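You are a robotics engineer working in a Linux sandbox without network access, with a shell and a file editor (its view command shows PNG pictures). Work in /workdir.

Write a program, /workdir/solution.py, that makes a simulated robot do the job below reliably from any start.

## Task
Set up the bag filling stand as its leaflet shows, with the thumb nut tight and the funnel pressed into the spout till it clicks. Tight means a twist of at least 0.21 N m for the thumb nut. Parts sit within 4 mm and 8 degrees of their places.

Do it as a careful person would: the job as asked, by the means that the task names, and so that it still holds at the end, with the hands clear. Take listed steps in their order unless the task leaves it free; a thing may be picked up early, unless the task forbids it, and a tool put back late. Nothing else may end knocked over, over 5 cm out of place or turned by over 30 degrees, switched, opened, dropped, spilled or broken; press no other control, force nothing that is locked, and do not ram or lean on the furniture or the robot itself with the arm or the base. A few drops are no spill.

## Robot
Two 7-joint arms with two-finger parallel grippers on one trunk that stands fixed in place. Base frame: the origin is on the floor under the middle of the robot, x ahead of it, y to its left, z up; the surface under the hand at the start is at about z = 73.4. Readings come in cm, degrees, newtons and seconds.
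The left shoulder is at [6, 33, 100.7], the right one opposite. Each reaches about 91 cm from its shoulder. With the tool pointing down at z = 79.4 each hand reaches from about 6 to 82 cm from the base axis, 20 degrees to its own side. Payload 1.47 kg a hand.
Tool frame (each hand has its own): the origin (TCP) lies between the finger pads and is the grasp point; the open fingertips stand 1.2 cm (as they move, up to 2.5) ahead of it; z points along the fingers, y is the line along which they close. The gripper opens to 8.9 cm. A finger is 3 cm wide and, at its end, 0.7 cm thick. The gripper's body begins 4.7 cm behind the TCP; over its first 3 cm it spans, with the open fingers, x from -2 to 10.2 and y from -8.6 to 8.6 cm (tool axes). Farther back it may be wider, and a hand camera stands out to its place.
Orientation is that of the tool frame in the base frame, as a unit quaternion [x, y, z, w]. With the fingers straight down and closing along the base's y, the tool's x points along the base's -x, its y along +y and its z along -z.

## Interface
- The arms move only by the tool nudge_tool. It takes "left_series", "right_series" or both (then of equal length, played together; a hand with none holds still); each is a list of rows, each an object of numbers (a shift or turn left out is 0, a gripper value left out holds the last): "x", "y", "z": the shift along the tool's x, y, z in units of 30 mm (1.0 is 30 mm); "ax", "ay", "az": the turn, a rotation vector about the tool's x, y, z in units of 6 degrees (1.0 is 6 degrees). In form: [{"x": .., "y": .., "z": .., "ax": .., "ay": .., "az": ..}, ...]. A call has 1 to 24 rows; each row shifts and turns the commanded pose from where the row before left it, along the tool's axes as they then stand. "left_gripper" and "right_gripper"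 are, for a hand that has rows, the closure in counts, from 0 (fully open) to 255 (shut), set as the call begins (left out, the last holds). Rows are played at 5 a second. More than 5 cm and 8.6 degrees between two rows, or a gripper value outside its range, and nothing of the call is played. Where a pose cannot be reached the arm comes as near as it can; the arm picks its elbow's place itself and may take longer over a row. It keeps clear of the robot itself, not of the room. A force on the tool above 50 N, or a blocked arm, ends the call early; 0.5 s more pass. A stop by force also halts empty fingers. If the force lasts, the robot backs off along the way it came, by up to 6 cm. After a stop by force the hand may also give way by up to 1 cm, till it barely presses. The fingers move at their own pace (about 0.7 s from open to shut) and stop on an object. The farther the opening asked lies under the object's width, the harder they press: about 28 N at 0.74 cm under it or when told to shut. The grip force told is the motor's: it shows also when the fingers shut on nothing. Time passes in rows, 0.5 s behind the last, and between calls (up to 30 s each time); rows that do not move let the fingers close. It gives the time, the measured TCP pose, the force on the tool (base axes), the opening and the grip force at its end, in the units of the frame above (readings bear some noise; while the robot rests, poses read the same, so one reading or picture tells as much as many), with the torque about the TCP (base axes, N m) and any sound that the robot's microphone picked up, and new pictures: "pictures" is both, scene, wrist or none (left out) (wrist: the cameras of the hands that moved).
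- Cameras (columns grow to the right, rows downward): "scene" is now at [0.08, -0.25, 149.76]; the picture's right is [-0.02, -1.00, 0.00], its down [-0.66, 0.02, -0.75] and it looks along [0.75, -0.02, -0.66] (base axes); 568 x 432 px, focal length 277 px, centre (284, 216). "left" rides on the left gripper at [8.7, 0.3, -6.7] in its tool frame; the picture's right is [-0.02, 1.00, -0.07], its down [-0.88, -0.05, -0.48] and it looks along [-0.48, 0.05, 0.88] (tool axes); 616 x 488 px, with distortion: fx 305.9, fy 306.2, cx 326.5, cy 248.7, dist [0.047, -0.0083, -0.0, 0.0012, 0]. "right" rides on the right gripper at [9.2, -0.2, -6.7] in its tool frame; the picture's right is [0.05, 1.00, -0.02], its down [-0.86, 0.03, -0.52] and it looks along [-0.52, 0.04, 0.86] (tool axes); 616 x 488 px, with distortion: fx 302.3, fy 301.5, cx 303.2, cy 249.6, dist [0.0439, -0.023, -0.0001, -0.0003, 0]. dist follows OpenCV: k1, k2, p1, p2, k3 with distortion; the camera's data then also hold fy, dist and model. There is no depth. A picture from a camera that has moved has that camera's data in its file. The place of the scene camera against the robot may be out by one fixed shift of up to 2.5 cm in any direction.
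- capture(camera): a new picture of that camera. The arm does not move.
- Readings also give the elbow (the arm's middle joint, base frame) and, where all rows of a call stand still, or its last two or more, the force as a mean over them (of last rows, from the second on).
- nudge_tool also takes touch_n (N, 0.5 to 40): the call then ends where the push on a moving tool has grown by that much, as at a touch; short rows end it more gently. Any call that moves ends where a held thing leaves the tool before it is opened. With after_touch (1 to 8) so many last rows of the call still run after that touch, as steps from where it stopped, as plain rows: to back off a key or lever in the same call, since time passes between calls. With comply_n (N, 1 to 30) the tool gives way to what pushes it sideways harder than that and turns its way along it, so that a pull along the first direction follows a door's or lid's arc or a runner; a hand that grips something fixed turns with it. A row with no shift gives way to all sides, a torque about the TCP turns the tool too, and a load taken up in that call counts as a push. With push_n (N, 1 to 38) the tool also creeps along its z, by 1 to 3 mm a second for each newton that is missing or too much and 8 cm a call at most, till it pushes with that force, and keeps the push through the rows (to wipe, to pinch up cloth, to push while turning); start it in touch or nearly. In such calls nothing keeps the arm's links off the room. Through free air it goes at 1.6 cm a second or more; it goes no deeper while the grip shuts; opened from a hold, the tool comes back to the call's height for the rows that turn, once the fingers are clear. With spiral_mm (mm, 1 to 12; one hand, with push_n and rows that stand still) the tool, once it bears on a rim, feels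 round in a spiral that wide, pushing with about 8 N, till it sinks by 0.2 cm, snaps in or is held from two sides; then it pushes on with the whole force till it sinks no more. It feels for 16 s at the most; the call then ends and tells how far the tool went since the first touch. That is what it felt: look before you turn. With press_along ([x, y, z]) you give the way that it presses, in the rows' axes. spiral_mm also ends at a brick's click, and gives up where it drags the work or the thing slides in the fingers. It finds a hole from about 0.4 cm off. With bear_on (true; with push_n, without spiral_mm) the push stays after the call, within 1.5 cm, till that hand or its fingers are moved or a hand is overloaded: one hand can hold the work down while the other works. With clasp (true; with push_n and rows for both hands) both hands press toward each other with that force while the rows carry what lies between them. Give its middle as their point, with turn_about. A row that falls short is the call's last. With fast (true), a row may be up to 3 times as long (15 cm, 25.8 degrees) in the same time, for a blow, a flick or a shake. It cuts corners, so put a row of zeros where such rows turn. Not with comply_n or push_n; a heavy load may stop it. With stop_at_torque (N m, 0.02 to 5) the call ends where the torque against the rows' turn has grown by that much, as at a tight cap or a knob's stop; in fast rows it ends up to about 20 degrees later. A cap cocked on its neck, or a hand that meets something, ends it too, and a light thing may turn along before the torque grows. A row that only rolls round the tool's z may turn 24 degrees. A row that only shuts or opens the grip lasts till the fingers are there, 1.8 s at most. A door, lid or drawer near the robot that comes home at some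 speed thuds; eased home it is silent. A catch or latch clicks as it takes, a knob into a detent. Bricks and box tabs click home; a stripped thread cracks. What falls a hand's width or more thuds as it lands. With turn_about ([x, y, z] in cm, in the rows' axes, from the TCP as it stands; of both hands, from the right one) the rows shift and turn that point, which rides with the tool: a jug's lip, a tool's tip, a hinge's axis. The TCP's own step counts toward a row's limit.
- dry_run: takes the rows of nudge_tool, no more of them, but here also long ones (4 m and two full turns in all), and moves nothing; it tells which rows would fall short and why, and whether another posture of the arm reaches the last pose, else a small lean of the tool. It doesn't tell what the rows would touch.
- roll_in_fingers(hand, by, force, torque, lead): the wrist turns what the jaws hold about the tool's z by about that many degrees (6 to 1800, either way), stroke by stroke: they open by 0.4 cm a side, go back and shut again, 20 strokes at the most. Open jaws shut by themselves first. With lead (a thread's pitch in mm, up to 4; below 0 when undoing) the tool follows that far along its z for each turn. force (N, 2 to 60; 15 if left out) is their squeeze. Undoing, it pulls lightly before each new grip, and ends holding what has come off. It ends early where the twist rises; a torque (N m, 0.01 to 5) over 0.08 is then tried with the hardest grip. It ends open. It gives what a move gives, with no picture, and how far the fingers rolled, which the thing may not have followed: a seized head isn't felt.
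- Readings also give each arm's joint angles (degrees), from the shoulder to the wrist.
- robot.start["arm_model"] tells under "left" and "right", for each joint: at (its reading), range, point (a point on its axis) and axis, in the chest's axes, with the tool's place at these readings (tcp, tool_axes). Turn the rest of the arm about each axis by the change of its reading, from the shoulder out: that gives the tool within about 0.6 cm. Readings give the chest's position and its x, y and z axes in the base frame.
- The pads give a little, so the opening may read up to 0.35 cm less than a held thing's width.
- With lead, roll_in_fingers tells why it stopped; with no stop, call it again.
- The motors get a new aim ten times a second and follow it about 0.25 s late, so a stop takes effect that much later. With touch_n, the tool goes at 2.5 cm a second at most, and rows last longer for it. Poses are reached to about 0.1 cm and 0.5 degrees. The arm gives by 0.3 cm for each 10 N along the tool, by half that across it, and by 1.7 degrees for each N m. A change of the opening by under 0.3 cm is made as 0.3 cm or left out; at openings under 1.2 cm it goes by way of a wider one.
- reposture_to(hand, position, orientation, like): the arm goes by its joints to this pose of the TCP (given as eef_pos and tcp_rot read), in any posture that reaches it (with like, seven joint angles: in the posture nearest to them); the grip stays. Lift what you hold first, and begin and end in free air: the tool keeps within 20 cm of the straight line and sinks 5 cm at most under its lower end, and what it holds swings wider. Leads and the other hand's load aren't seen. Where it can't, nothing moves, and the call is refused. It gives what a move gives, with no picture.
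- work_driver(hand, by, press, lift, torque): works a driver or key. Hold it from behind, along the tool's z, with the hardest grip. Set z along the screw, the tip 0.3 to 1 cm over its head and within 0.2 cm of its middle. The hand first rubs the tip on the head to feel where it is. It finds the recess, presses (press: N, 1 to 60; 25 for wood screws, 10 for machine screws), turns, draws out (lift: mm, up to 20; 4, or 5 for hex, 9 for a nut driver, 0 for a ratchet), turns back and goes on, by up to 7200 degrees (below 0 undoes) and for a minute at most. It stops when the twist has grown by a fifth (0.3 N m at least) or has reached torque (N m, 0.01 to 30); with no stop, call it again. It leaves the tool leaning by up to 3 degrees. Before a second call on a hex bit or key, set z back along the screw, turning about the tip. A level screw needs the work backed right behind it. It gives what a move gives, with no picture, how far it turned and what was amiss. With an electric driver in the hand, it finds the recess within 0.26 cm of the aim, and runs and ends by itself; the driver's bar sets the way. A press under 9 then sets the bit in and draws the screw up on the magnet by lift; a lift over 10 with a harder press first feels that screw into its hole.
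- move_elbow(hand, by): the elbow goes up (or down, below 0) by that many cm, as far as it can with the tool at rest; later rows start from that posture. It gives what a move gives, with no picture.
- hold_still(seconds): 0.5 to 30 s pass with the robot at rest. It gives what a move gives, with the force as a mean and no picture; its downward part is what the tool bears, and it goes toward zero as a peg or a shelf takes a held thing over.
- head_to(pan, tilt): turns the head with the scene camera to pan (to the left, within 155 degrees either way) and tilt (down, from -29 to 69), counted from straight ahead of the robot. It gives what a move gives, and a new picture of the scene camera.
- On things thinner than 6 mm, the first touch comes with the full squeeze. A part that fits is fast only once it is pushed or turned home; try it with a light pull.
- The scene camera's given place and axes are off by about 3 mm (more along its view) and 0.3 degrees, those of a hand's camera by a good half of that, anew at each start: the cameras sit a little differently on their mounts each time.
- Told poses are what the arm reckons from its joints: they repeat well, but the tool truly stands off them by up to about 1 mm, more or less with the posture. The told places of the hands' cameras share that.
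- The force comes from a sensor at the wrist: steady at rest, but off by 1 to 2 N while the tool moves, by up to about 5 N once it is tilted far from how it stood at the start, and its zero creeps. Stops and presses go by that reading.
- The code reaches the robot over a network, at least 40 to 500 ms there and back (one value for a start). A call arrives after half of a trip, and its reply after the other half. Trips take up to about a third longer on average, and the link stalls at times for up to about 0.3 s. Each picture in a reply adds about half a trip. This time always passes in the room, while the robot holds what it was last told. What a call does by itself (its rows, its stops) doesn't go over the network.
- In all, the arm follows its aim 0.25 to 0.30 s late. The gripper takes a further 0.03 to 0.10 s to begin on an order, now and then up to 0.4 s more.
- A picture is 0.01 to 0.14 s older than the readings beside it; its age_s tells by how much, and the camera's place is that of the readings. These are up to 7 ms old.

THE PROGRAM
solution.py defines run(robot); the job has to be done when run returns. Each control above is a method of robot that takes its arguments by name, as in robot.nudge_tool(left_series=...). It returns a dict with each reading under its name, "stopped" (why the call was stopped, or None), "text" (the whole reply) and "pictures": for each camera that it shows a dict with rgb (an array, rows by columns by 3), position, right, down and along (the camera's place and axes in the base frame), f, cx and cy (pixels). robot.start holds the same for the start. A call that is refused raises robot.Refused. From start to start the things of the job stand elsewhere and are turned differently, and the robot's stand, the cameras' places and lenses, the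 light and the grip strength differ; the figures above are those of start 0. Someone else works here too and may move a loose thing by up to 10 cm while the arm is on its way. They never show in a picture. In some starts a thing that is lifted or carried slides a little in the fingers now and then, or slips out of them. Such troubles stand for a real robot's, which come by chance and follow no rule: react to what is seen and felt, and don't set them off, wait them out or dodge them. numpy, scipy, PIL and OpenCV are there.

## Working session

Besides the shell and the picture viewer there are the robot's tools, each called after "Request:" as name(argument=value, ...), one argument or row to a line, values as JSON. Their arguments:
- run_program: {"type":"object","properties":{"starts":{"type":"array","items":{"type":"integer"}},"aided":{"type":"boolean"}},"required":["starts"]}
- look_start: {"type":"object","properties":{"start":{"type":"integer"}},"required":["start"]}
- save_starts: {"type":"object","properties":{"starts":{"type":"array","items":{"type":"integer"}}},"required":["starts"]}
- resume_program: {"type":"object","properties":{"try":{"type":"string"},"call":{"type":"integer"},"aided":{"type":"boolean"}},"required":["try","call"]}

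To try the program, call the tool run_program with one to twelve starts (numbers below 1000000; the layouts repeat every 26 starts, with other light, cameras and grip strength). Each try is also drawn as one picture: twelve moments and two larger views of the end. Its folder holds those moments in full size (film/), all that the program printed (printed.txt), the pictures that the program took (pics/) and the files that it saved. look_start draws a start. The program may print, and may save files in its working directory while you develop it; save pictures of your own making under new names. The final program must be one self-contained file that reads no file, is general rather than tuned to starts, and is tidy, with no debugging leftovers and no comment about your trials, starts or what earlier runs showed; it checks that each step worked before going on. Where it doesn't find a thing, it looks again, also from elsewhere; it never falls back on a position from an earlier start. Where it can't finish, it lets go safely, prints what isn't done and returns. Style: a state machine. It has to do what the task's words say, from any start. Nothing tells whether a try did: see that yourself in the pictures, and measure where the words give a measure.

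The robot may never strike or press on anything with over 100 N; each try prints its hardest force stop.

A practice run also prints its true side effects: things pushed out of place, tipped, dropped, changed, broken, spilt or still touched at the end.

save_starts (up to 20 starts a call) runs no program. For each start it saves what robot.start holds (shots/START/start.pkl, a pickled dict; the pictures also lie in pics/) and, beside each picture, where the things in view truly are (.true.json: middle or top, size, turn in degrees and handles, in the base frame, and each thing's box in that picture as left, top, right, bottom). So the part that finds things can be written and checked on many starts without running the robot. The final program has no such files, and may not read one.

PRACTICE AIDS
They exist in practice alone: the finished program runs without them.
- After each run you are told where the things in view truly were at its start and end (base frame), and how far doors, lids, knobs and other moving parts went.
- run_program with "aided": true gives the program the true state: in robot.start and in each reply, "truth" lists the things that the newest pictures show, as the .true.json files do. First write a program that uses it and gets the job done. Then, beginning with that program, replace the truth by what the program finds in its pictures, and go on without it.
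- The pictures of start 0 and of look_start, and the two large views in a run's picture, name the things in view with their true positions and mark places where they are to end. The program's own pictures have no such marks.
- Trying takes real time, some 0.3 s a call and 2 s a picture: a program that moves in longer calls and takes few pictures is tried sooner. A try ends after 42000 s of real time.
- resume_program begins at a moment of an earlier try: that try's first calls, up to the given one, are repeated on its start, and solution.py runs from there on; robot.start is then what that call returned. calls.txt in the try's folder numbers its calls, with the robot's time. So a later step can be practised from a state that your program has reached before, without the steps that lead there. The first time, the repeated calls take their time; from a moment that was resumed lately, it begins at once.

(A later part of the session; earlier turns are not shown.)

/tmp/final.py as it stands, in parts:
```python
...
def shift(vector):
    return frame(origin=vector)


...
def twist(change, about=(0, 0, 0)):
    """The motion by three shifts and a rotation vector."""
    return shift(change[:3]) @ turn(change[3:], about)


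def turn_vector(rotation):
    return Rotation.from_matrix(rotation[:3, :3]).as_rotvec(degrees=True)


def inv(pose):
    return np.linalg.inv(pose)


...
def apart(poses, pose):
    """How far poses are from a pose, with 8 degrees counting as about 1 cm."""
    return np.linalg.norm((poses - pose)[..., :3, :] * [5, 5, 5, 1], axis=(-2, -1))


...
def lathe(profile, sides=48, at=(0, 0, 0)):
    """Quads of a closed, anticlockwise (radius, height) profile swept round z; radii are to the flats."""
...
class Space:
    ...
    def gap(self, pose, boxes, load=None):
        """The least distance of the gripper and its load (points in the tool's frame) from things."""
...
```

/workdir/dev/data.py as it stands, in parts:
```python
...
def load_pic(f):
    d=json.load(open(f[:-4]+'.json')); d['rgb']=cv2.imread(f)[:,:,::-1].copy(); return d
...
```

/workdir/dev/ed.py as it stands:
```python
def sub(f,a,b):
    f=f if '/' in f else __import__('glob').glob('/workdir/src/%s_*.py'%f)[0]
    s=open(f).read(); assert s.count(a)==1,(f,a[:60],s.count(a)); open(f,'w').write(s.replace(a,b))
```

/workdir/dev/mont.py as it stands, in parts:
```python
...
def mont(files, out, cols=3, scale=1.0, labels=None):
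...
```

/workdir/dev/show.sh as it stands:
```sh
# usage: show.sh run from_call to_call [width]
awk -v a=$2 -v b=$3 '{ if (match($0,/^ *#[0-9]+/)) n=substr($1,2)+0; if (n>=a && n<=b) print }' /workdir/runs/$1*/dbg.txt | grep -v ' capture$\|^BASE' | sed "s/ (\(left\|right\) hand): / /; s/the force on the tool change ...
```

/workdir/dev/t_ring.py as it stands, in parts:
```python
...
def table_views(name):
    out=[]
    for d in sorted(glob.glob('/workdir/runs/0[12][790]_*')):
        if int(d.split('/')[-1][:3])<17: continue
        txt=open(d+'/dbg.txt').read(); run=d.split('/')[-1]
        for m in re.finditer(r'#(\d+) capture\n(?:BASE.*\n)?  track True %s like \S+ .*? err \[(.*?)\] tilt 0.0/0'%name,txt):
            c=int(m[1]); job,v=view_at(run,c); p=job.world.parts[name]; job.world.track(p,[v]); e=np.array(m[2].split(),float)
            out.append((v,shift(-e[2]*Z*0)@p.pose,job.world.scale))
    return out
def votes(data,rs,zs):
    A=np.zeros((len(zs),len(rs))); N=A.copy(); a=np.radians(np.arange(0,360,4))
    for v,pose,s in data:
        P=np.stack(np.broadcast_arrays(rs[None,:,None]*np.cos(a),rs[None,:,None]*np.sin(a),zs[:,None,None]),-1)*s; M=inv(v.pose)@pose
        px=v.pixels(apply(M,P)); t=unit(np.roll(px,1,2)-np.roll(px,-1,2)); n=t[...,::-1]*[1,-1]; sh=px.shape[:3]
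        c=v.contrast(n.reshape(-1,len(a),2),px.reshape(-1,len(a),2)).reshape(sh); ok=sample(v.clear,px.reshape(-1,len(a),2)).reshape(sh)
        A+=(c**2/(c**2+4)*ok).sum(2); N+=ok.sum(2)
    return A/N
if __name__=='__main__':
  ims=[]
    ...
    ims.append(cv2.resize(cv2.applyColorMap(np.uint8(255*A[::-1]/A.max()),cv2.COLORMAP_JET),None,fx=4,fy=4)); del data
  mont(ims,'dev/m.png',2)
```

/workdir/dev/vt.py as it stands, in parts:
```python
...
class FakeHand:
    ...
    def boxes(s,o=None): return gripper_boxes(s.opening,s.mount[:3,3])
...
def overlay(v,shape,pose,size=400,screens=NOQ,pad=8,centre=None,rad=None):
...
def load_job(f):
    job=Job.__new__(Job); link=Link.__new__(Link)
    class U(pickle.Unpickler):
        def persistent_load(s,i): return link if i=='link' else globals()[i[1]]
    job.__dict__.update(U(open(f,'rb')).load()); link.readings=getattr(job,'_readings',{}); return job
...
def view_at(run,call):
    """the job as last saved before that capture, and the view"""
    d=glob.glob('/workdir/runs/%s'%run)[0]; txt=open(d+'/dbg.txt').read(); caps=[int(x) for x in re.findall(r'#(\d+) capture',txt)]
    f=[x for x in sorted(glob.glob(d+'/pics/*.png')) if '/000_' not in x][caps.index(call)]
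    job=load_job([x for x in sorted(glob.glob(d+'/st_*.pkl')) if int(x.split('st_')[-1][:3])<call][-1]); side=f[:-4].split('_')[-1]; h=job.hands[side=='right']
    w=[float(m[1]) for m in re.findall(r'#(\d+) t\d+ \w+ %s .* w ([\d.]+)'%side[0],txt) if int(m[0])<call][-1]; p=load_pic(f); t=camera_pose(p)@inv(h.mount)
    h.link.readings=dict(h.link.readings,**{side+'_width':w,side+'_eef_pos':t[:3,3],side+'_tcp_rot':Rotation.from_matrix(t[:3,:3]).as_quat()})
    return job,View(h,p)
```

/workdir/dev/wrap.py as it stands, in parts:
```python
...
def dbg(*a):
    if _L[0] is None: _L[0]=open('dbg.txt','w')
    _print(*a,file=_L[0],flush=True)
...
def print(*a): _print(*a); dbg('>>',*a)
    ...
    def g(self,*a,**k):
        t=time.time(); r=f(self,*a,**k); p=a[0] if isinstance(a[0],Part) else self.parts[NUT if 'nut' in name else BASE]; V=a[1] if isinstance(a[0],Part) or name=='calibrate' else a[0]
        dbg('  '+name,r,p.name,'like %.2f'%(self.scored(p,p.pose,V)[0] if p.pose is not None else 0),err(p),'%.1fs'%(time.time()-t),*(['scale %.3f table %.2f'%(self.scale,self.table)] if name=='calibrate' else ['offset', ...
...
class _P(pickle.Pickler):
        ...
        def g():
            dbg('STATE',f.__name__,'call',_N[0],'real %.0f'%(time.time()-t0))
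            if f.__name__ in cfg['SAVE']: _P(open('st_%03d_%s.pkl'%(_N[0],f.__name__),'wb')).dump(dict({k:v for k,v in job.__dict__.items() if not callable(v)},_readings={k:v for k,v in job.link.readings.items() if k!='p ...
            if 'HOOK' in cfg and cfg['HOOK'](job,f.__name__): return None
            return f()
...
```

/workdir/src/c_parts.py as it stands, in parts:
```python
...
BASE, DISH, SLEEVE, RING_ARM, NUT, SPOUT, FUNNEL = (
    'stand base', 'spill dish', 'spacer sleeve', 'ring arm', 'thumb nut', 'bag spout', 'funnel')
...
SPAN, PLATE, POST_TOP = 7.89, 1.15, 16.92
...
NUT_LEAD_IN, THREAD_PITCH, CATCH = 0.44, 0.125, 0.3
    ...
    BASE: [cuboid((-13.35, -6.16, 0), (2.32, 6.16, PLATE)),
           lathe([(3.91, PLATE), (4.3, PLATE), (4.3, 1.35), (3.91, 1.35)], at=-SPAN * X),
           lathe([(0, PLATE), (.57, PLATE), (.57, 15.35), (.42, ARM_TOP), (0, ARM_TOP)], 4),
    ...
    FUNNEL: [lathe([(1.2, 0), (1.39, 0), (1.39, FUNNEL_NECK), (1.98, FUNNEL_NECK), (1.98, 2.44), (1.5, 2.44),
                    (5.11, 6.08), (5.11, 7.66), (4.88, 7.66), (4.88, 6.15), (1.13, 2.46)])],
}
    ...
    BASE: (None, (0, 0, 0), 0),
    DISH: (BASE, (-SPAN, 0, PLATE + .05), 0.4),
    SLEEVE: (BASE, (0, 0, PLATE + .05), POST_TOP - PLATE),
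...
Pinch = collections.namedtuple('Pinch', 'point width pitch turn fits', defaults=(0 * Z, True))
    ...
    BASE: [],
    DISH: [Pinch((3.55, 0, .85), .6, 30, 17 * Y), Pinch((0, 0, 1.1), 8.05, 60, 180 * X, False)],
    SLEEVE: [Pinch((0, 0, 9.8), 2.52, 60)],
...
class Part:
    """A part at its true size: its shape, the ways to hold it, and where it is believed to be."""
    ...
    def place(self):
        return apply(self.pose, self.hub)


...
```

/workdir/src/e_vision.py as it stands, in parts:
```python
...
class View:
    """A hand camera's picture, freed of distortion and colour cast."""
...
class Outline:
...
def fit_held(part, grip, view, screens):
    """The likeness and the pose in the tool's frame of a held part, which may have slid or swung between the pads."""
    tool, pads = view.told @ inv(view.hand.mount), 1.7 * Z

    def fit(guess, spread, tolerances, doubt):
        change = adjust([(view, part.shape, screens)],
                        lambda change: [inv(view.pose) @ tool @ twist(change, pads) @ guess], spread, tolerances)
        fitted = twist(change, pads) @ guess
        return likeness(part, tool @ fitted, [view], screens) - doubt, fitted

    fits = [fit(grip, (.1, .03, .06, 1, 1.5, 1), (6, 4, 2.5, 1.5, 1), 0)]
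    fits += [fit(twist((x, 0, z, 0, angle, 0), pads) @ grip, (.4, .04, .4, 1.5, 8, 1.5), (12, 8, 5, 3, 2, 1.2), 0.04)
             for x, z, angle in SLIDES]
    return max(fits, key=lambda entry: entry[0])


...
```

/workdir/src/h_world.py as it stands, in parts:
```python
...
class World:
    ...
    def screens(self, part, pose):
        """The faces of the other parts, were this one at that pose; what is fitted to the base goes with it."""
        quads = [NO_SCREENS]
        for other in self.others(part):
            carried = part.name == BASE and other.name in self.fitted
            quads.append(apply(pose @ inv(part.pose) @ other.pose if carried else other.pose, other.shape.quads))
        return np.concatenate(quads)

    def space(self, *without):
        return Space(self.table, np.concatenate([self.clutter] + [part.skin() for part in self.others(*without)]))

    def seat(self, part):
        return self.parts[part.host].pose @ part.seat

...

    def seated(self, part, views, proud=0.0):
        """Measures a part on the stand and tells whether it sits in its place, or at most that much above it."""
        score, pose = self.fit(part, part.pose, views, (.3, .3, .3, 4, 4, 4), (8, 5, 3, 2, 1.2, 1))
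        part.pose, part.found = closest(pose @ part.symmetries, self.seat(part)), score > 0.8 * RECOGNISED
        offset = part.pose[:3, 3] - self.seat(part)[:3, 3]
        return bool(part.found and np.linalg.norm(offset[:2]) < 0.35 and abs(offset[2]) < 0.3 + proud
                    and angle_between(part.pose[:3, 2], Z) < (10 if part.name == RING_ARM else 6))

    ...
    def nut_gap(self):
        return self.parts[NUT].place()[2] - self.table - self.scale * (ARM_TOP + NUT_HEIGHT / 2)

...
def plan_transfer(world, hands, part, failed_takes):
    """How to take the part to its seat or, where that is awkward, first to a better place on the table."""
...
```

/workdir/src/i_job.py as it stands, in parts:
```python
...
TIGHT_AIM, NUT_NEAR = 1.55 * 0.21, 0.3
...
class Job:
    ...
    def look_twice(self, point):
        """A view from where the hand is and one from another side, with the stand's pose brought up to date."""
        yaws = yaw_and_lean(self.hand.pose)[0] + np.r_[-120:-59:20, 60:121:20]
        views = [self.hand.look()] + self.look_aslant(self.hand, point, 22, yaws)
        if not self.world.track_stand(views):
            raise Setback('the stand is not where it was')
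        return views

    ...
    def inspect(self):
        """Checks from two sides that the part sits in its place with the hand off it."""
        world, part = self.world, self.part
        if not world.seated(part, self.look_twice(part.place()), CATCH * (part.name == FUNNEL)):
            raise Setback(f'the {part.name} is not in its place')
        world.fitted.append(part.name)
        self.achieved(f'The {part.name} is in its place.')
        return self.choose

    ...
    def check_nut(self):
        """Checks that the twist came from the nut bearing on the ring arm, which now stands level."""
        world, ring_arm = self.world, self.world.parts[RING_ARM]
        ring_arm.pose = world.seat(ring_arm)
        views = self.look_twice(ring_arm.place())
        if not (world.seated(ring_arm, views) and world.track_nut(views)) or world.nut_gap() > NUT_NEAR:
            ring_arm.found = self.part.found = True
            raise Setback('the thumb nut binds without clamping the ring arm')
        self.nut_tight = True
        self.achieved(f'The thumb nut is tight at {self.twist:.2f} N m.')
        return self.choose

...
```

```bash
cd /workdir && grep -n 'seated\|binds' runs/020_start8/dbg.txt | sed -n 3,8p | cut -c1-150; grep -B6 'binds' runs/020_start8/dbg.txt | cut -c1-150;  grep -h 'seated.*ring arm' runs/0{17,19,20}*/dbg.txt | sed 's/.*err//' | cut -c1-100; grep -B9 'did not close' runs/020_start7/dbg.txt | cut -c1-150
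```

```text
289:  seated False ring arm like 0.64 ring arm err [-0.02 -0.02  0.23] tilt 5.9/6 yaw -63.9/-64.0 0.1s offset [0.03 0.03 0.32]
352:  seated True ring arm like 0.69 ring arm err [0.02 0.12 0.21] tilt 5.4/6 yaw -63.9/-64.0 0.1s offset [0.06 0.   0.26]
410:  seated True thumb nut like 0.83 thumb nut err [-0.05  0.08  0.19] tilt 1.4/0 0.1s offset [-0.01 -0.05 -0.04]
1026:  seated True ring arm like 0.68 ring arm err [0.   0.14 0.04] tilt 1.8/0 yaw -61.2/-62.0 0.1s offset [-0.01  0.01 -0.05]
1029:>> Setback: the thumb nut binds without clamping the ring arm.
1078:  seated True ring arm like 0.71 ring arm err [-0.04  0.02  0.07] tilt 0.7/0 yaw -61.7/-62.0 0.1s offset [ 0.01 -0.03  0.03]
BASE 69.2 17.4 -61.0
    #415 capture
  track_stand True stand base like 0.00 stand base err [-0.02  0.12  0.03] tilt 0.0/0 yaw -61.1/-61.0 0.2s
  seated True ring arm like 0.68 ring arm err [0.   0.14 0.04] tilt 1.8/0 yaw -61.2/-62.0 0.1s offset [-0.01  0.01 -0.05]
  track_stand True stand base like 0.00 stand base err [-0.01  0.11  0.03] tilt 0.0/0 yaw -60.9/-61.0 0.2s
  track_nut True thumb nut like 0.70 thumb nut err [-0.03  0.07  0.24] tilt 0.0/0 0.2s gap 0.31
>> Setback: the thumb nut binds without clamping the ring arm.
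 [ 0.04 -0.02  0.09] tilt 5.7/6 yaw -94.5/-95.0 0.1s offset [0.03 0.04 0.21]
 [-0.03  0.06 -0.01] tilt 1.3/0 yaw -95.2/-96.0 0.1s offset [ 0.    0.05 -0.12]
 [0.01 0.04 0.03] tilt 5.7/6 yaw -116.3/-116.0 0.1s offset [-0.03 -0.05  0.2 ]
 [0.07 0.06 0.08] tilt 1.3/0 yaw -116.6/-116.0 0.1s offset [-0.01 -0.06  0.03]
 [0.03 0.03 0.01] tilt 5.4/6 yaw -94.2/-94.0 0.1s offset [ 0.03 -0.06  0.2 ]
 [-0.01  0.03  0.02] tilt 0.8/0 yaw -94.7/-95.0 0.1s offset [ 0.03 -0.07  0.06]
 [-0.04 -0.04  0.06] tilt 5.5/6 yaw -93.2/-93.0 0.1s offset [0.05 0.02 0.2 ]
 [-0.05 -0.01 -0.02] tilt 0.6/0 yaw -93.5/-93.0 0.1s offset [ 0.02 -0.02  0.06]
 [-0.01 -0.01  0.  ] tilt 4.9/6 yaw -94.3/-94.0 0.1s offset [ 0.04 -0.04  0.13]
 [-0.03  0.04 -0.17] tilt 1.0/0 yaw -97.1/-97.0 0.1s offset [-0.04  0.02 -0.19]
 [-0.    0.06 -0.11] tilt 5.1/6 yaw -99.0/-99.0 0.1s offset [ 0.04 -0.03  0.09]
 [ 0.07 -0.01  0.02] tilt 0.7/0 yaw -99.7/-100.0 0.1s offset [ 0.03 -0.04  0.06]
  seated True ring arm like 0.66 ring arm at [ 69.07 -13.75  88.69] tilt 5.6 0.1s offset [ 0.01 -0.0
  seated True ring arm like 0.66 ring arm at [ 69.23 -13.71  89.06] tilt 0.5 0.1s offset [ 0.02 -0.0
 [-0.09 -0.01  0.22] tilt 5.5/6 yaw -58.0/-58.0 0.1s offset [ 0.08 -0.01  0.21]
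 [-0.03  0.02  0.1 ] tilt 0.9/0 yaw -61.9/-62.0 0.1s offset [ 0.06 -0.04  0.01]
 [0.05 0.02 0.  ] tilt 6.4/6 yaw -50.8/-51.0 0.1s offset [ 0.   -0.    0.21]
 [-0.04  0.08 -0.08] tilt 1.4/0 yaw -53.5/-54.0 0.1s offset [0.03 0.02 0.01]
 [-0.01  0.04  0.11] tilt 5.4/6 yaw -51.3/-51.0 0.1s offset [0.01 0.   0.16]
 [-0.1  -0.03 -0.02] tilt 0.5/0 yaw -51.1/-51.0 0.1s offset [ 0.01 -0.02 -0.03]
 [-0.02 -0.02  0.23] tilt 5.9/6 yaw -63.9/-64.0 0.1s offset [0.03 0.03 0.32]
 [0.02 0.12 0.21] tilt 5.4/6 yaw -63.9/-64.0 0.1s offset [0.06 0.   0.26]
 [0.   0.14 0.04] tilt 1.8/0 yaw -61.2/-62.0 0.1s offset [-0.01  0.01 -0.05]
 [-0.04  0.02  0.07] tilt 0.7/0 yaw -61.7/-62.0 0.1s offset [ 0.01 -0.03  0.03]
 [0.04 0.03 0.06] tilt 5.7/6 yaw -105.9/-106.0 0.1s offset [ 0.03 -0.03  0.18]
 [0.05 0.02 0.03] tilt 1.4/0 yaw -105.3/-105.0 0.1s offset [-0.01 -0.07 -0.08]
    #132 t256 travel r rows4 {'right_gripper': 115} [44.42, -10.94, 80.61] F [-0.2, -0.1, 0.5] T [0.01, -0.03, 0.01] w 4.88 0.1  q [ 33   6  -3 142  -
BASE 66.3 -9.7 -51.0
    #133 capture
  track True thumb nut like 0.74 thumb nut err [-0.11 -0.    0.08] tilt 0.0/0 0.0s
STATE take call 133 real 458
BASE 66.3 -9.7 -51.0
    #134 t259 move r rows5 {'touch_n': 4} [45.22, -10.84, 75.72] F [-0.1, 0.1, 0.5] T [-0.01, 0.01, 0.02] w 4.88 0.0 
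BASE 66.3 -9.7 -51.0
    #135 t260 set_opening r rows1 {'right_gripper': 255} [45.21, -10.84, 75.74] F [-0.15, 0.01, 0.5] T [0.0, -0.01, 0.02] w 0.0 21.4 
>> Setback: the fingers did not close on the thumb nut.
```

```bash
cd /workdir && cat > /tmp/t.py <<'E'
exec(open('/workdir/dev/t_ring.py').read().split("if __name__")[0])
D=[];ims=[]
for d in sorted(glob.glob('/workdir/runs/019_*')+glob.glob('/workdir/runs/020_start[6-9]')):
    run=d.split('/')[-1]; f=sorted(glob.glob(d+'/st_*'))[0]; job=load_job(f); n=int(f.split('st_')[-1][:3]); caps=[int(x) for x in re.findall(r'#(\d+) capture',open(d+'/dbg.txt').read())]
    pics=[x for x in sorted(glob.glob(d+'/pics/*.png')) if '/000_' not in x]; k=caps.index(n)
    for f in pics[k-3:k+1]:
        h=job.hands['right' in f]; v=View(h,load_pic(f)); s=job.world.scale; D.append((v,job.world.parts[BASE].pose@shift(-SPAN*s*X),s))
rs=np.arange(3.3,5,.025); zs=np.arange(.6,2.6,.025); A=votes(D,rs,zs)
pk=np.argwhere((A==ndimage.maximum_filter(A,5))&(A>.15)); print(sorted([(round(float(A[i,j]),2),round(float(rs[j]),2),round(float(zs[i]),2)) for i,j in pk])[::-1][:12])
ims.append(cv2.resize(cv2.applyColorMap(np.uint8(255*A[::-1]/A.max()),cv2.COLORMAP_JET),None,fx=5,fy=5))
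for v,pose,s in D[-2:]: ims.append(overlay(v,job.world.parts[BASE].shape,job.world.parts[BASE].pose,400,centre=job.world.parts[BASE].hub,rad=60))
mont(ims,'dev/m.png',3)
E
timeout 560 python3 /tmp/t.py; grep -h -B1 'thumb nut is tight' runs/0{19,20}*/dbg.txt | grep -o 'gap.*' | tr '\n' ' '
```

```text
[(0.91, 4.4, 1.6), (0.91, 3.82, 1.48), (0.88, 4.02, 2.45), (0.84, 4.1, 0.78)]
gap 0.19 gap 0.20 gap 0.22 gap 0.06 gap 0.28 gap 0.18 gap 0.27 gap 0.17 gap 0.18 gap 0.27 gap 0.20 
```

View /workdir/dev/m.png

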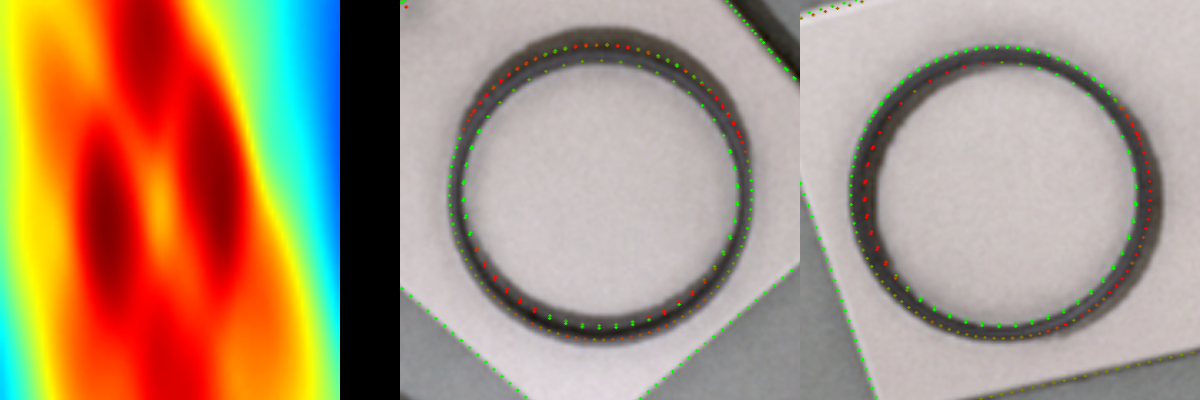

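```bash
cd /workdir && python3 - <<'E'
exec(open('/workdir/dev/ed.py').read())
sub('c',"lathe([(3.91, PLATE), (4.3, PLATE), (4.3, 1.35), (3.91, 1.35)]","lathe([(3.9, PLATE), (4.31, PLATE), (4.31, 1.82), (3.9, 1.82)]")
sub('c',"(5.11, 6.08), (5.11, 7.66), (4.88, 7.66), (4.88, 6.15), (1.13, 2.46)","(5.09, 6.22), (5.14, 7.66), (4.88, 7.66), (4.88, 6.27), (1.17, 2.46)")
sub('c',"Pinch((3.55, 0, .85), .6, 30, 17 * Y)","Pinch((3.62, 0, 1.1), .6, 30, 17 * Y)")
sub('c',"(-SPAN, 0, PLATE + .05), 0.4)","(-SPAN, 0, PLATE + .05), 0.65)")
sub('e','''    fits = [fit(grip, (.1, .03, .06, 1, 1.5, 1), (6, 4, 2.5, 1.5, 1), 0)]
    fits += [fit(twist((x, 0, z, 0, angle, 0), pads) @ grip, (.4, .04, .4, 1.5, 8, 1.5), (12, 8, 5, 3, 2, 1.2), 0.04)
''','''    fits = [fit(grip, (.1, .04, .06, 1, 1.5, 1), (6, 4, 2.5, 1.5, 1), 0),
            fit(grip, (.15, .1, .1, 3, 2, 1.5), (12, 8, 5, 3, 2, 1.2), 0.02)]
    fits += [fit(twist((x, 0, z, 0, angle, 0), pads) @ grip, (.4, .06, .4, 2, 8, 1.5), (12, 8, 5, 3, 2, 1.2), 0.08)
''')
sub('h','''    def seated(self, part, views, proud=0.0):
        """Measures a part on the stand and tells whether it sits in its place, or at most that much above it."""''','''    def seated(self, part, views):
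        """Measures a part on the stand and tells whether it has gone into its place."""''')
sub('h',"abs(offset[2]) < 0.3 + proud","abs(offset[2]) < 0.2 + min(part.entry / 3, 0.5)")
sub('i',"self.look_twice(part.place()), CATCH * (part.name == FUNNEL))","self.look_twice(part.place()))")
sub('i',"or world.nut_gap() > NUT_NEAR:\n            ring","or world.nut_gap() > NUT_NEAR + 0.2:\n            ring")
E
python3 dev/t_held.py dish,spout,nut,arm,sleeve,funnel; for p in 'spill' 'thumb' 'funnel' 'spout' 'sleeve'; do echo $p $(grep -h "seated.*$p" runs/0{17,19,20}*/dbg.txt | sed 's/.*offset//; s/[][]//g' | awk '{printf "%.2f/%.2f ",sqrt($1*$1+$2*$2),$3}'); done
cat > /tmp/t.py <<'E'
exec(open('/workdir/dev/vt.py').read())
job=load_job('runs/020_start6/st_159_choose.pkl'); W=job.world
for new in(0,1):
    if new:
        for n,p in list(W.parts.items()): q=W.parts[n]=Part(n,W.scale); q.pose,q.found=p.pose,p.found
    p=W.parts[DISH]; sp=W.space(p)
    for h in job.hands:
        k=p.holds[0]; poses=p.pose@p.symmetries@k.pose; print(h.side,np.array([sp.gap(x,h.boxes(k.opening)) for x in poses]).round(1))
    try: print(plan_transfer(W,job.hands,p,[])[0])
    except Setback as e: print(e)
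E
python3 /tmp/t.py
```

```text
dish 33 mean [ 0.67 -0.01  0.01  0.05 -0.29] sd [0.05 0.07 0.07 0.11 0.35] max [0.74 0.15 0.14 0.25 0.8 ] min score 0.53
spout 23 mean [ 0.59 -0.01 -0.03  0.03  0.11] sd [0.06 0.04 0.05 0.08 0.45] max [0.68 0.09 0.12 0.19 0.94] min score 0.43
nut 22 mean [ 0.72  0.01 -0.01 -0.02  0.73] sd [0.04 0.11 0.06 0.1  1.71] max [0.8  0.3  0.11 0.31 7.32] min score 0.63
arm 24 mean [ 0.57 -0.01 -0.02  0.07  0.09] sd [0.03 0.05 0.06 0.07 0.48] max [0.63 0.15 0.12 0.18 0.88] min score 0.49
sleeve 22 mean [ 0.6  -0.01  0.01  0.04  0.23] sd [0.03 0.05 0.06 0.07 0.28] max [0.69 0.12 0.12 0.16 0.63] min score 0.54
funnel 22 mean [ 0.67 -0.   -0.01  0.06  0.07] sd [0.06 0.05 0.05 0.08 0.32] max [0.77 0.14 0.13 0.22 0.61] min score 0.55
spill 0.07/0.08 0.17/0.08 0.18/0.10 0.10/0.10 0.10/0.09 0.05/0.03 0.15/-0.06 0.12/-0.13 0.03/0.06 0.05/0.07 0.12/0.08 0.27/-0.00 0.09/0.03 0.16/0.03 0.11/0.05 0.09/0.11 0.23/-0.07 0.15/-0.05 0.67/0.21 0.36/0.42 0.14/0.03 0.11/-0.02 0.18/0.07 0.13/0.01 0.13/0.01 0.09/0.03
thumb 0.04/-0.09 0.09/-0.11 0.07/-0.19 0.06/-0.06 0.06/0.05 0.10/-0.06 0.10/-0.02 0.05/-0.01 0.08/0.01 0.05/-0.14 0.05/-0.04 0.10/-0.00
funnel 0.14/0.31 0.22/0.13 0.15/0.25 0.27/0.08 0.06/0.37 0.16/0.20 0.04/0.20 0.12/0.08 0.13/0.29 0.18/0.18 0.13/0.40 0.19/0.24 0.11/0.31 0.16/0.25 0.04/0.26 0.05/0.13 0.20/0.40 0.19/0.19 0.11/0.25 0.14/0.15 0.09/0.31 0.15/0.14 0.18/0.32 0.20/0.21
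spout 0.21/-0.01 0.16/-0.11 0.08/-0.19 0.08/-0.09 0.10/-0.03 0.19/-0.20 0.06/-0.17 0.06/-0.15 0.22/0.09 0.07/-0.08 0.16/-0.11 0.12/-0.14
sleeve 0.01/0.04 0.09/0.08 0.11/0.07 0.08/0.03 0.08/0.03 0.06/0.15 0.07/-0.01 0.09/0.09 0.07/0.05 0.09/0.02 0.04/0.09 0.09/0.08
left [-4.5 -3.9 -2.5 -1.1 -1.6 -0.4  0.2 -1.2 -1.3 -1.7 -0.2  0.7 -0.8 -0.7 -0.3  1.   1.1  1.1  1.   1.   0.4 -0.9 -1.3 -2.8]
right [-4.5 -3.9 -2.5 -1.1 -1.7 -0.1  0.2 -1.2 -1.3 -1.7 -0.2  0.7 -0.8 -0.7 -0.3  1.   1.1  1.1  1.   1.   0.3 -0.9 -1.3 -2.8]
4.906105069082594
left [-4.5 -3.9 -2.5 -1.1 -1.7 -0.6  0.2 -1.4 -1.3 -1.7 -0.2  0.7 -0.9 -0.8 -0.2  1.1  1.1  1.2  1.2  1.1  0.4 -0.8 -1.2 -2.8]
right [-4.5 -3.9 -2.5 -1.1 -1.7 -0.3  0.2 -1.4 -1.3 -1.7 -0.2  0.7 -0.9 -0.8 -0.2  1.1  1.1  1.2  1.2  1.1  0.3 -0.7 -1.1 -2.8]
4.920912443646905
```

```bash
cd /workdir && sed -i 's/st_159/st_161/' /tmp/t.py && cat >> /tmp/t.py <<'E'
print(p.pose,W.seat(p)[:3,3]); ims=[]
for run,call in (('020_start10',128),):
    job,v=view_at(run,call); h=v.hand; p=Part(h.part.name,job.world.scale); sc,g=fit_held(p,h.grip,v,NOQ); print(sc,turn_vector(g@inv(h.grip)),fit_held(p,h.grip,v,job.world.screens(h.part,h.part.pose))[0], apart(np.array([k.pose for k in p.holds]),inv(h.grip)).min())
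    ims+=[overlay(v,p.shape,h.pose@g,400),overlay(v,p.shape,h.pose@h.grip,400)]
mont(ims,'dev/m.png',2)
E
python3 /tmp/t.py; sh dev/show.sh 020_start6 159 161 150
```

```text
left [-4.7 -4.  -2.1 -1.  -1.7 -0.4 -0.4 -1.9 -1.9 -2.3 -0.3 -0.3 -1.3 -1.4 -1.1 -0.2 -0.3 -0.3 -0.3 -0.3 -0.3 -1.4 -1.3 -2.7]
right [-4.7 -4.  -2.1 -1.2 -1.8 -0.4 -0.4 -1.9 -1.9 -2.3 -0.3 -0.3 -1.3 -1.4 -1.1 -0.2 -0.3 -0.3 -0.3 -0.3 -0.3 -1.3 -1.3 -2.7]
neither hand can take the spill dish as it lies
left [-4.7 -4.  -2.1 -1.  -1.6 -0.6 -0.4 -2.1 -2.1 -2.3 -0.3 -0.3 -1.4 -1.4 -1.1 -0.2 -0.3 -0.3 -0.2 -0.3 -0.3 -1.2 -1.5 -2.7]
right [-4.7 -4.  -2.1 -1.1 -1.6 -0.6 -0.4 -2.1 -2.1 -2.3 -0.3 -0.3 -1.4 -1.4 -1.1 -0.2 -0.3 -0.3 -0.2 -0.3 -0.3 -1.2 -1.5 -2.7]
neither hand can take the spill dish as it lies
[[  0.8    0.61  -0.    64.15]
 [ -0.61   0.8   -0.   -18.4 ]
 [  0.     0.     1.    72.39]
 [  0.     0.     0.     1.  ]] [ 64.18 -18.87  73.6 ]
0.648248832420506 [ 0.1   0.01 -0.19] 0.6264780196314111 7.108895957933346e-16
#159 t338 move r rows6 {} [58.95 -18.86 92.43] F [0.0 -0.1 0.2] T [0.01 0.01 0.01] w 8.87 0.1 
STATE choose call 159 real 606
plan spill dish 4.9 right pitch 15 yaw/lean -52.24717321441733 [ 7.92 -9.17  0.  ]  2.1s
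STATE approach call 159 real 609
#160 t344 travel r rows13 {g: 182} [59.93 -22.5 89.43] F [0.2 0.2 0.5] T [-0.02 0.03 0.01] w 2.55 0.1  q [  8  13   1 116   8  40  55]
track True spill dish like 0.58 spill dish err [-0.05  0.8  -1.48] tilt 0.0/7 0.0s
STATE choose call 161 real 613
>> Setback: neither hand can take the spill dish as it lies.
STATE recover call 161 real 615
```

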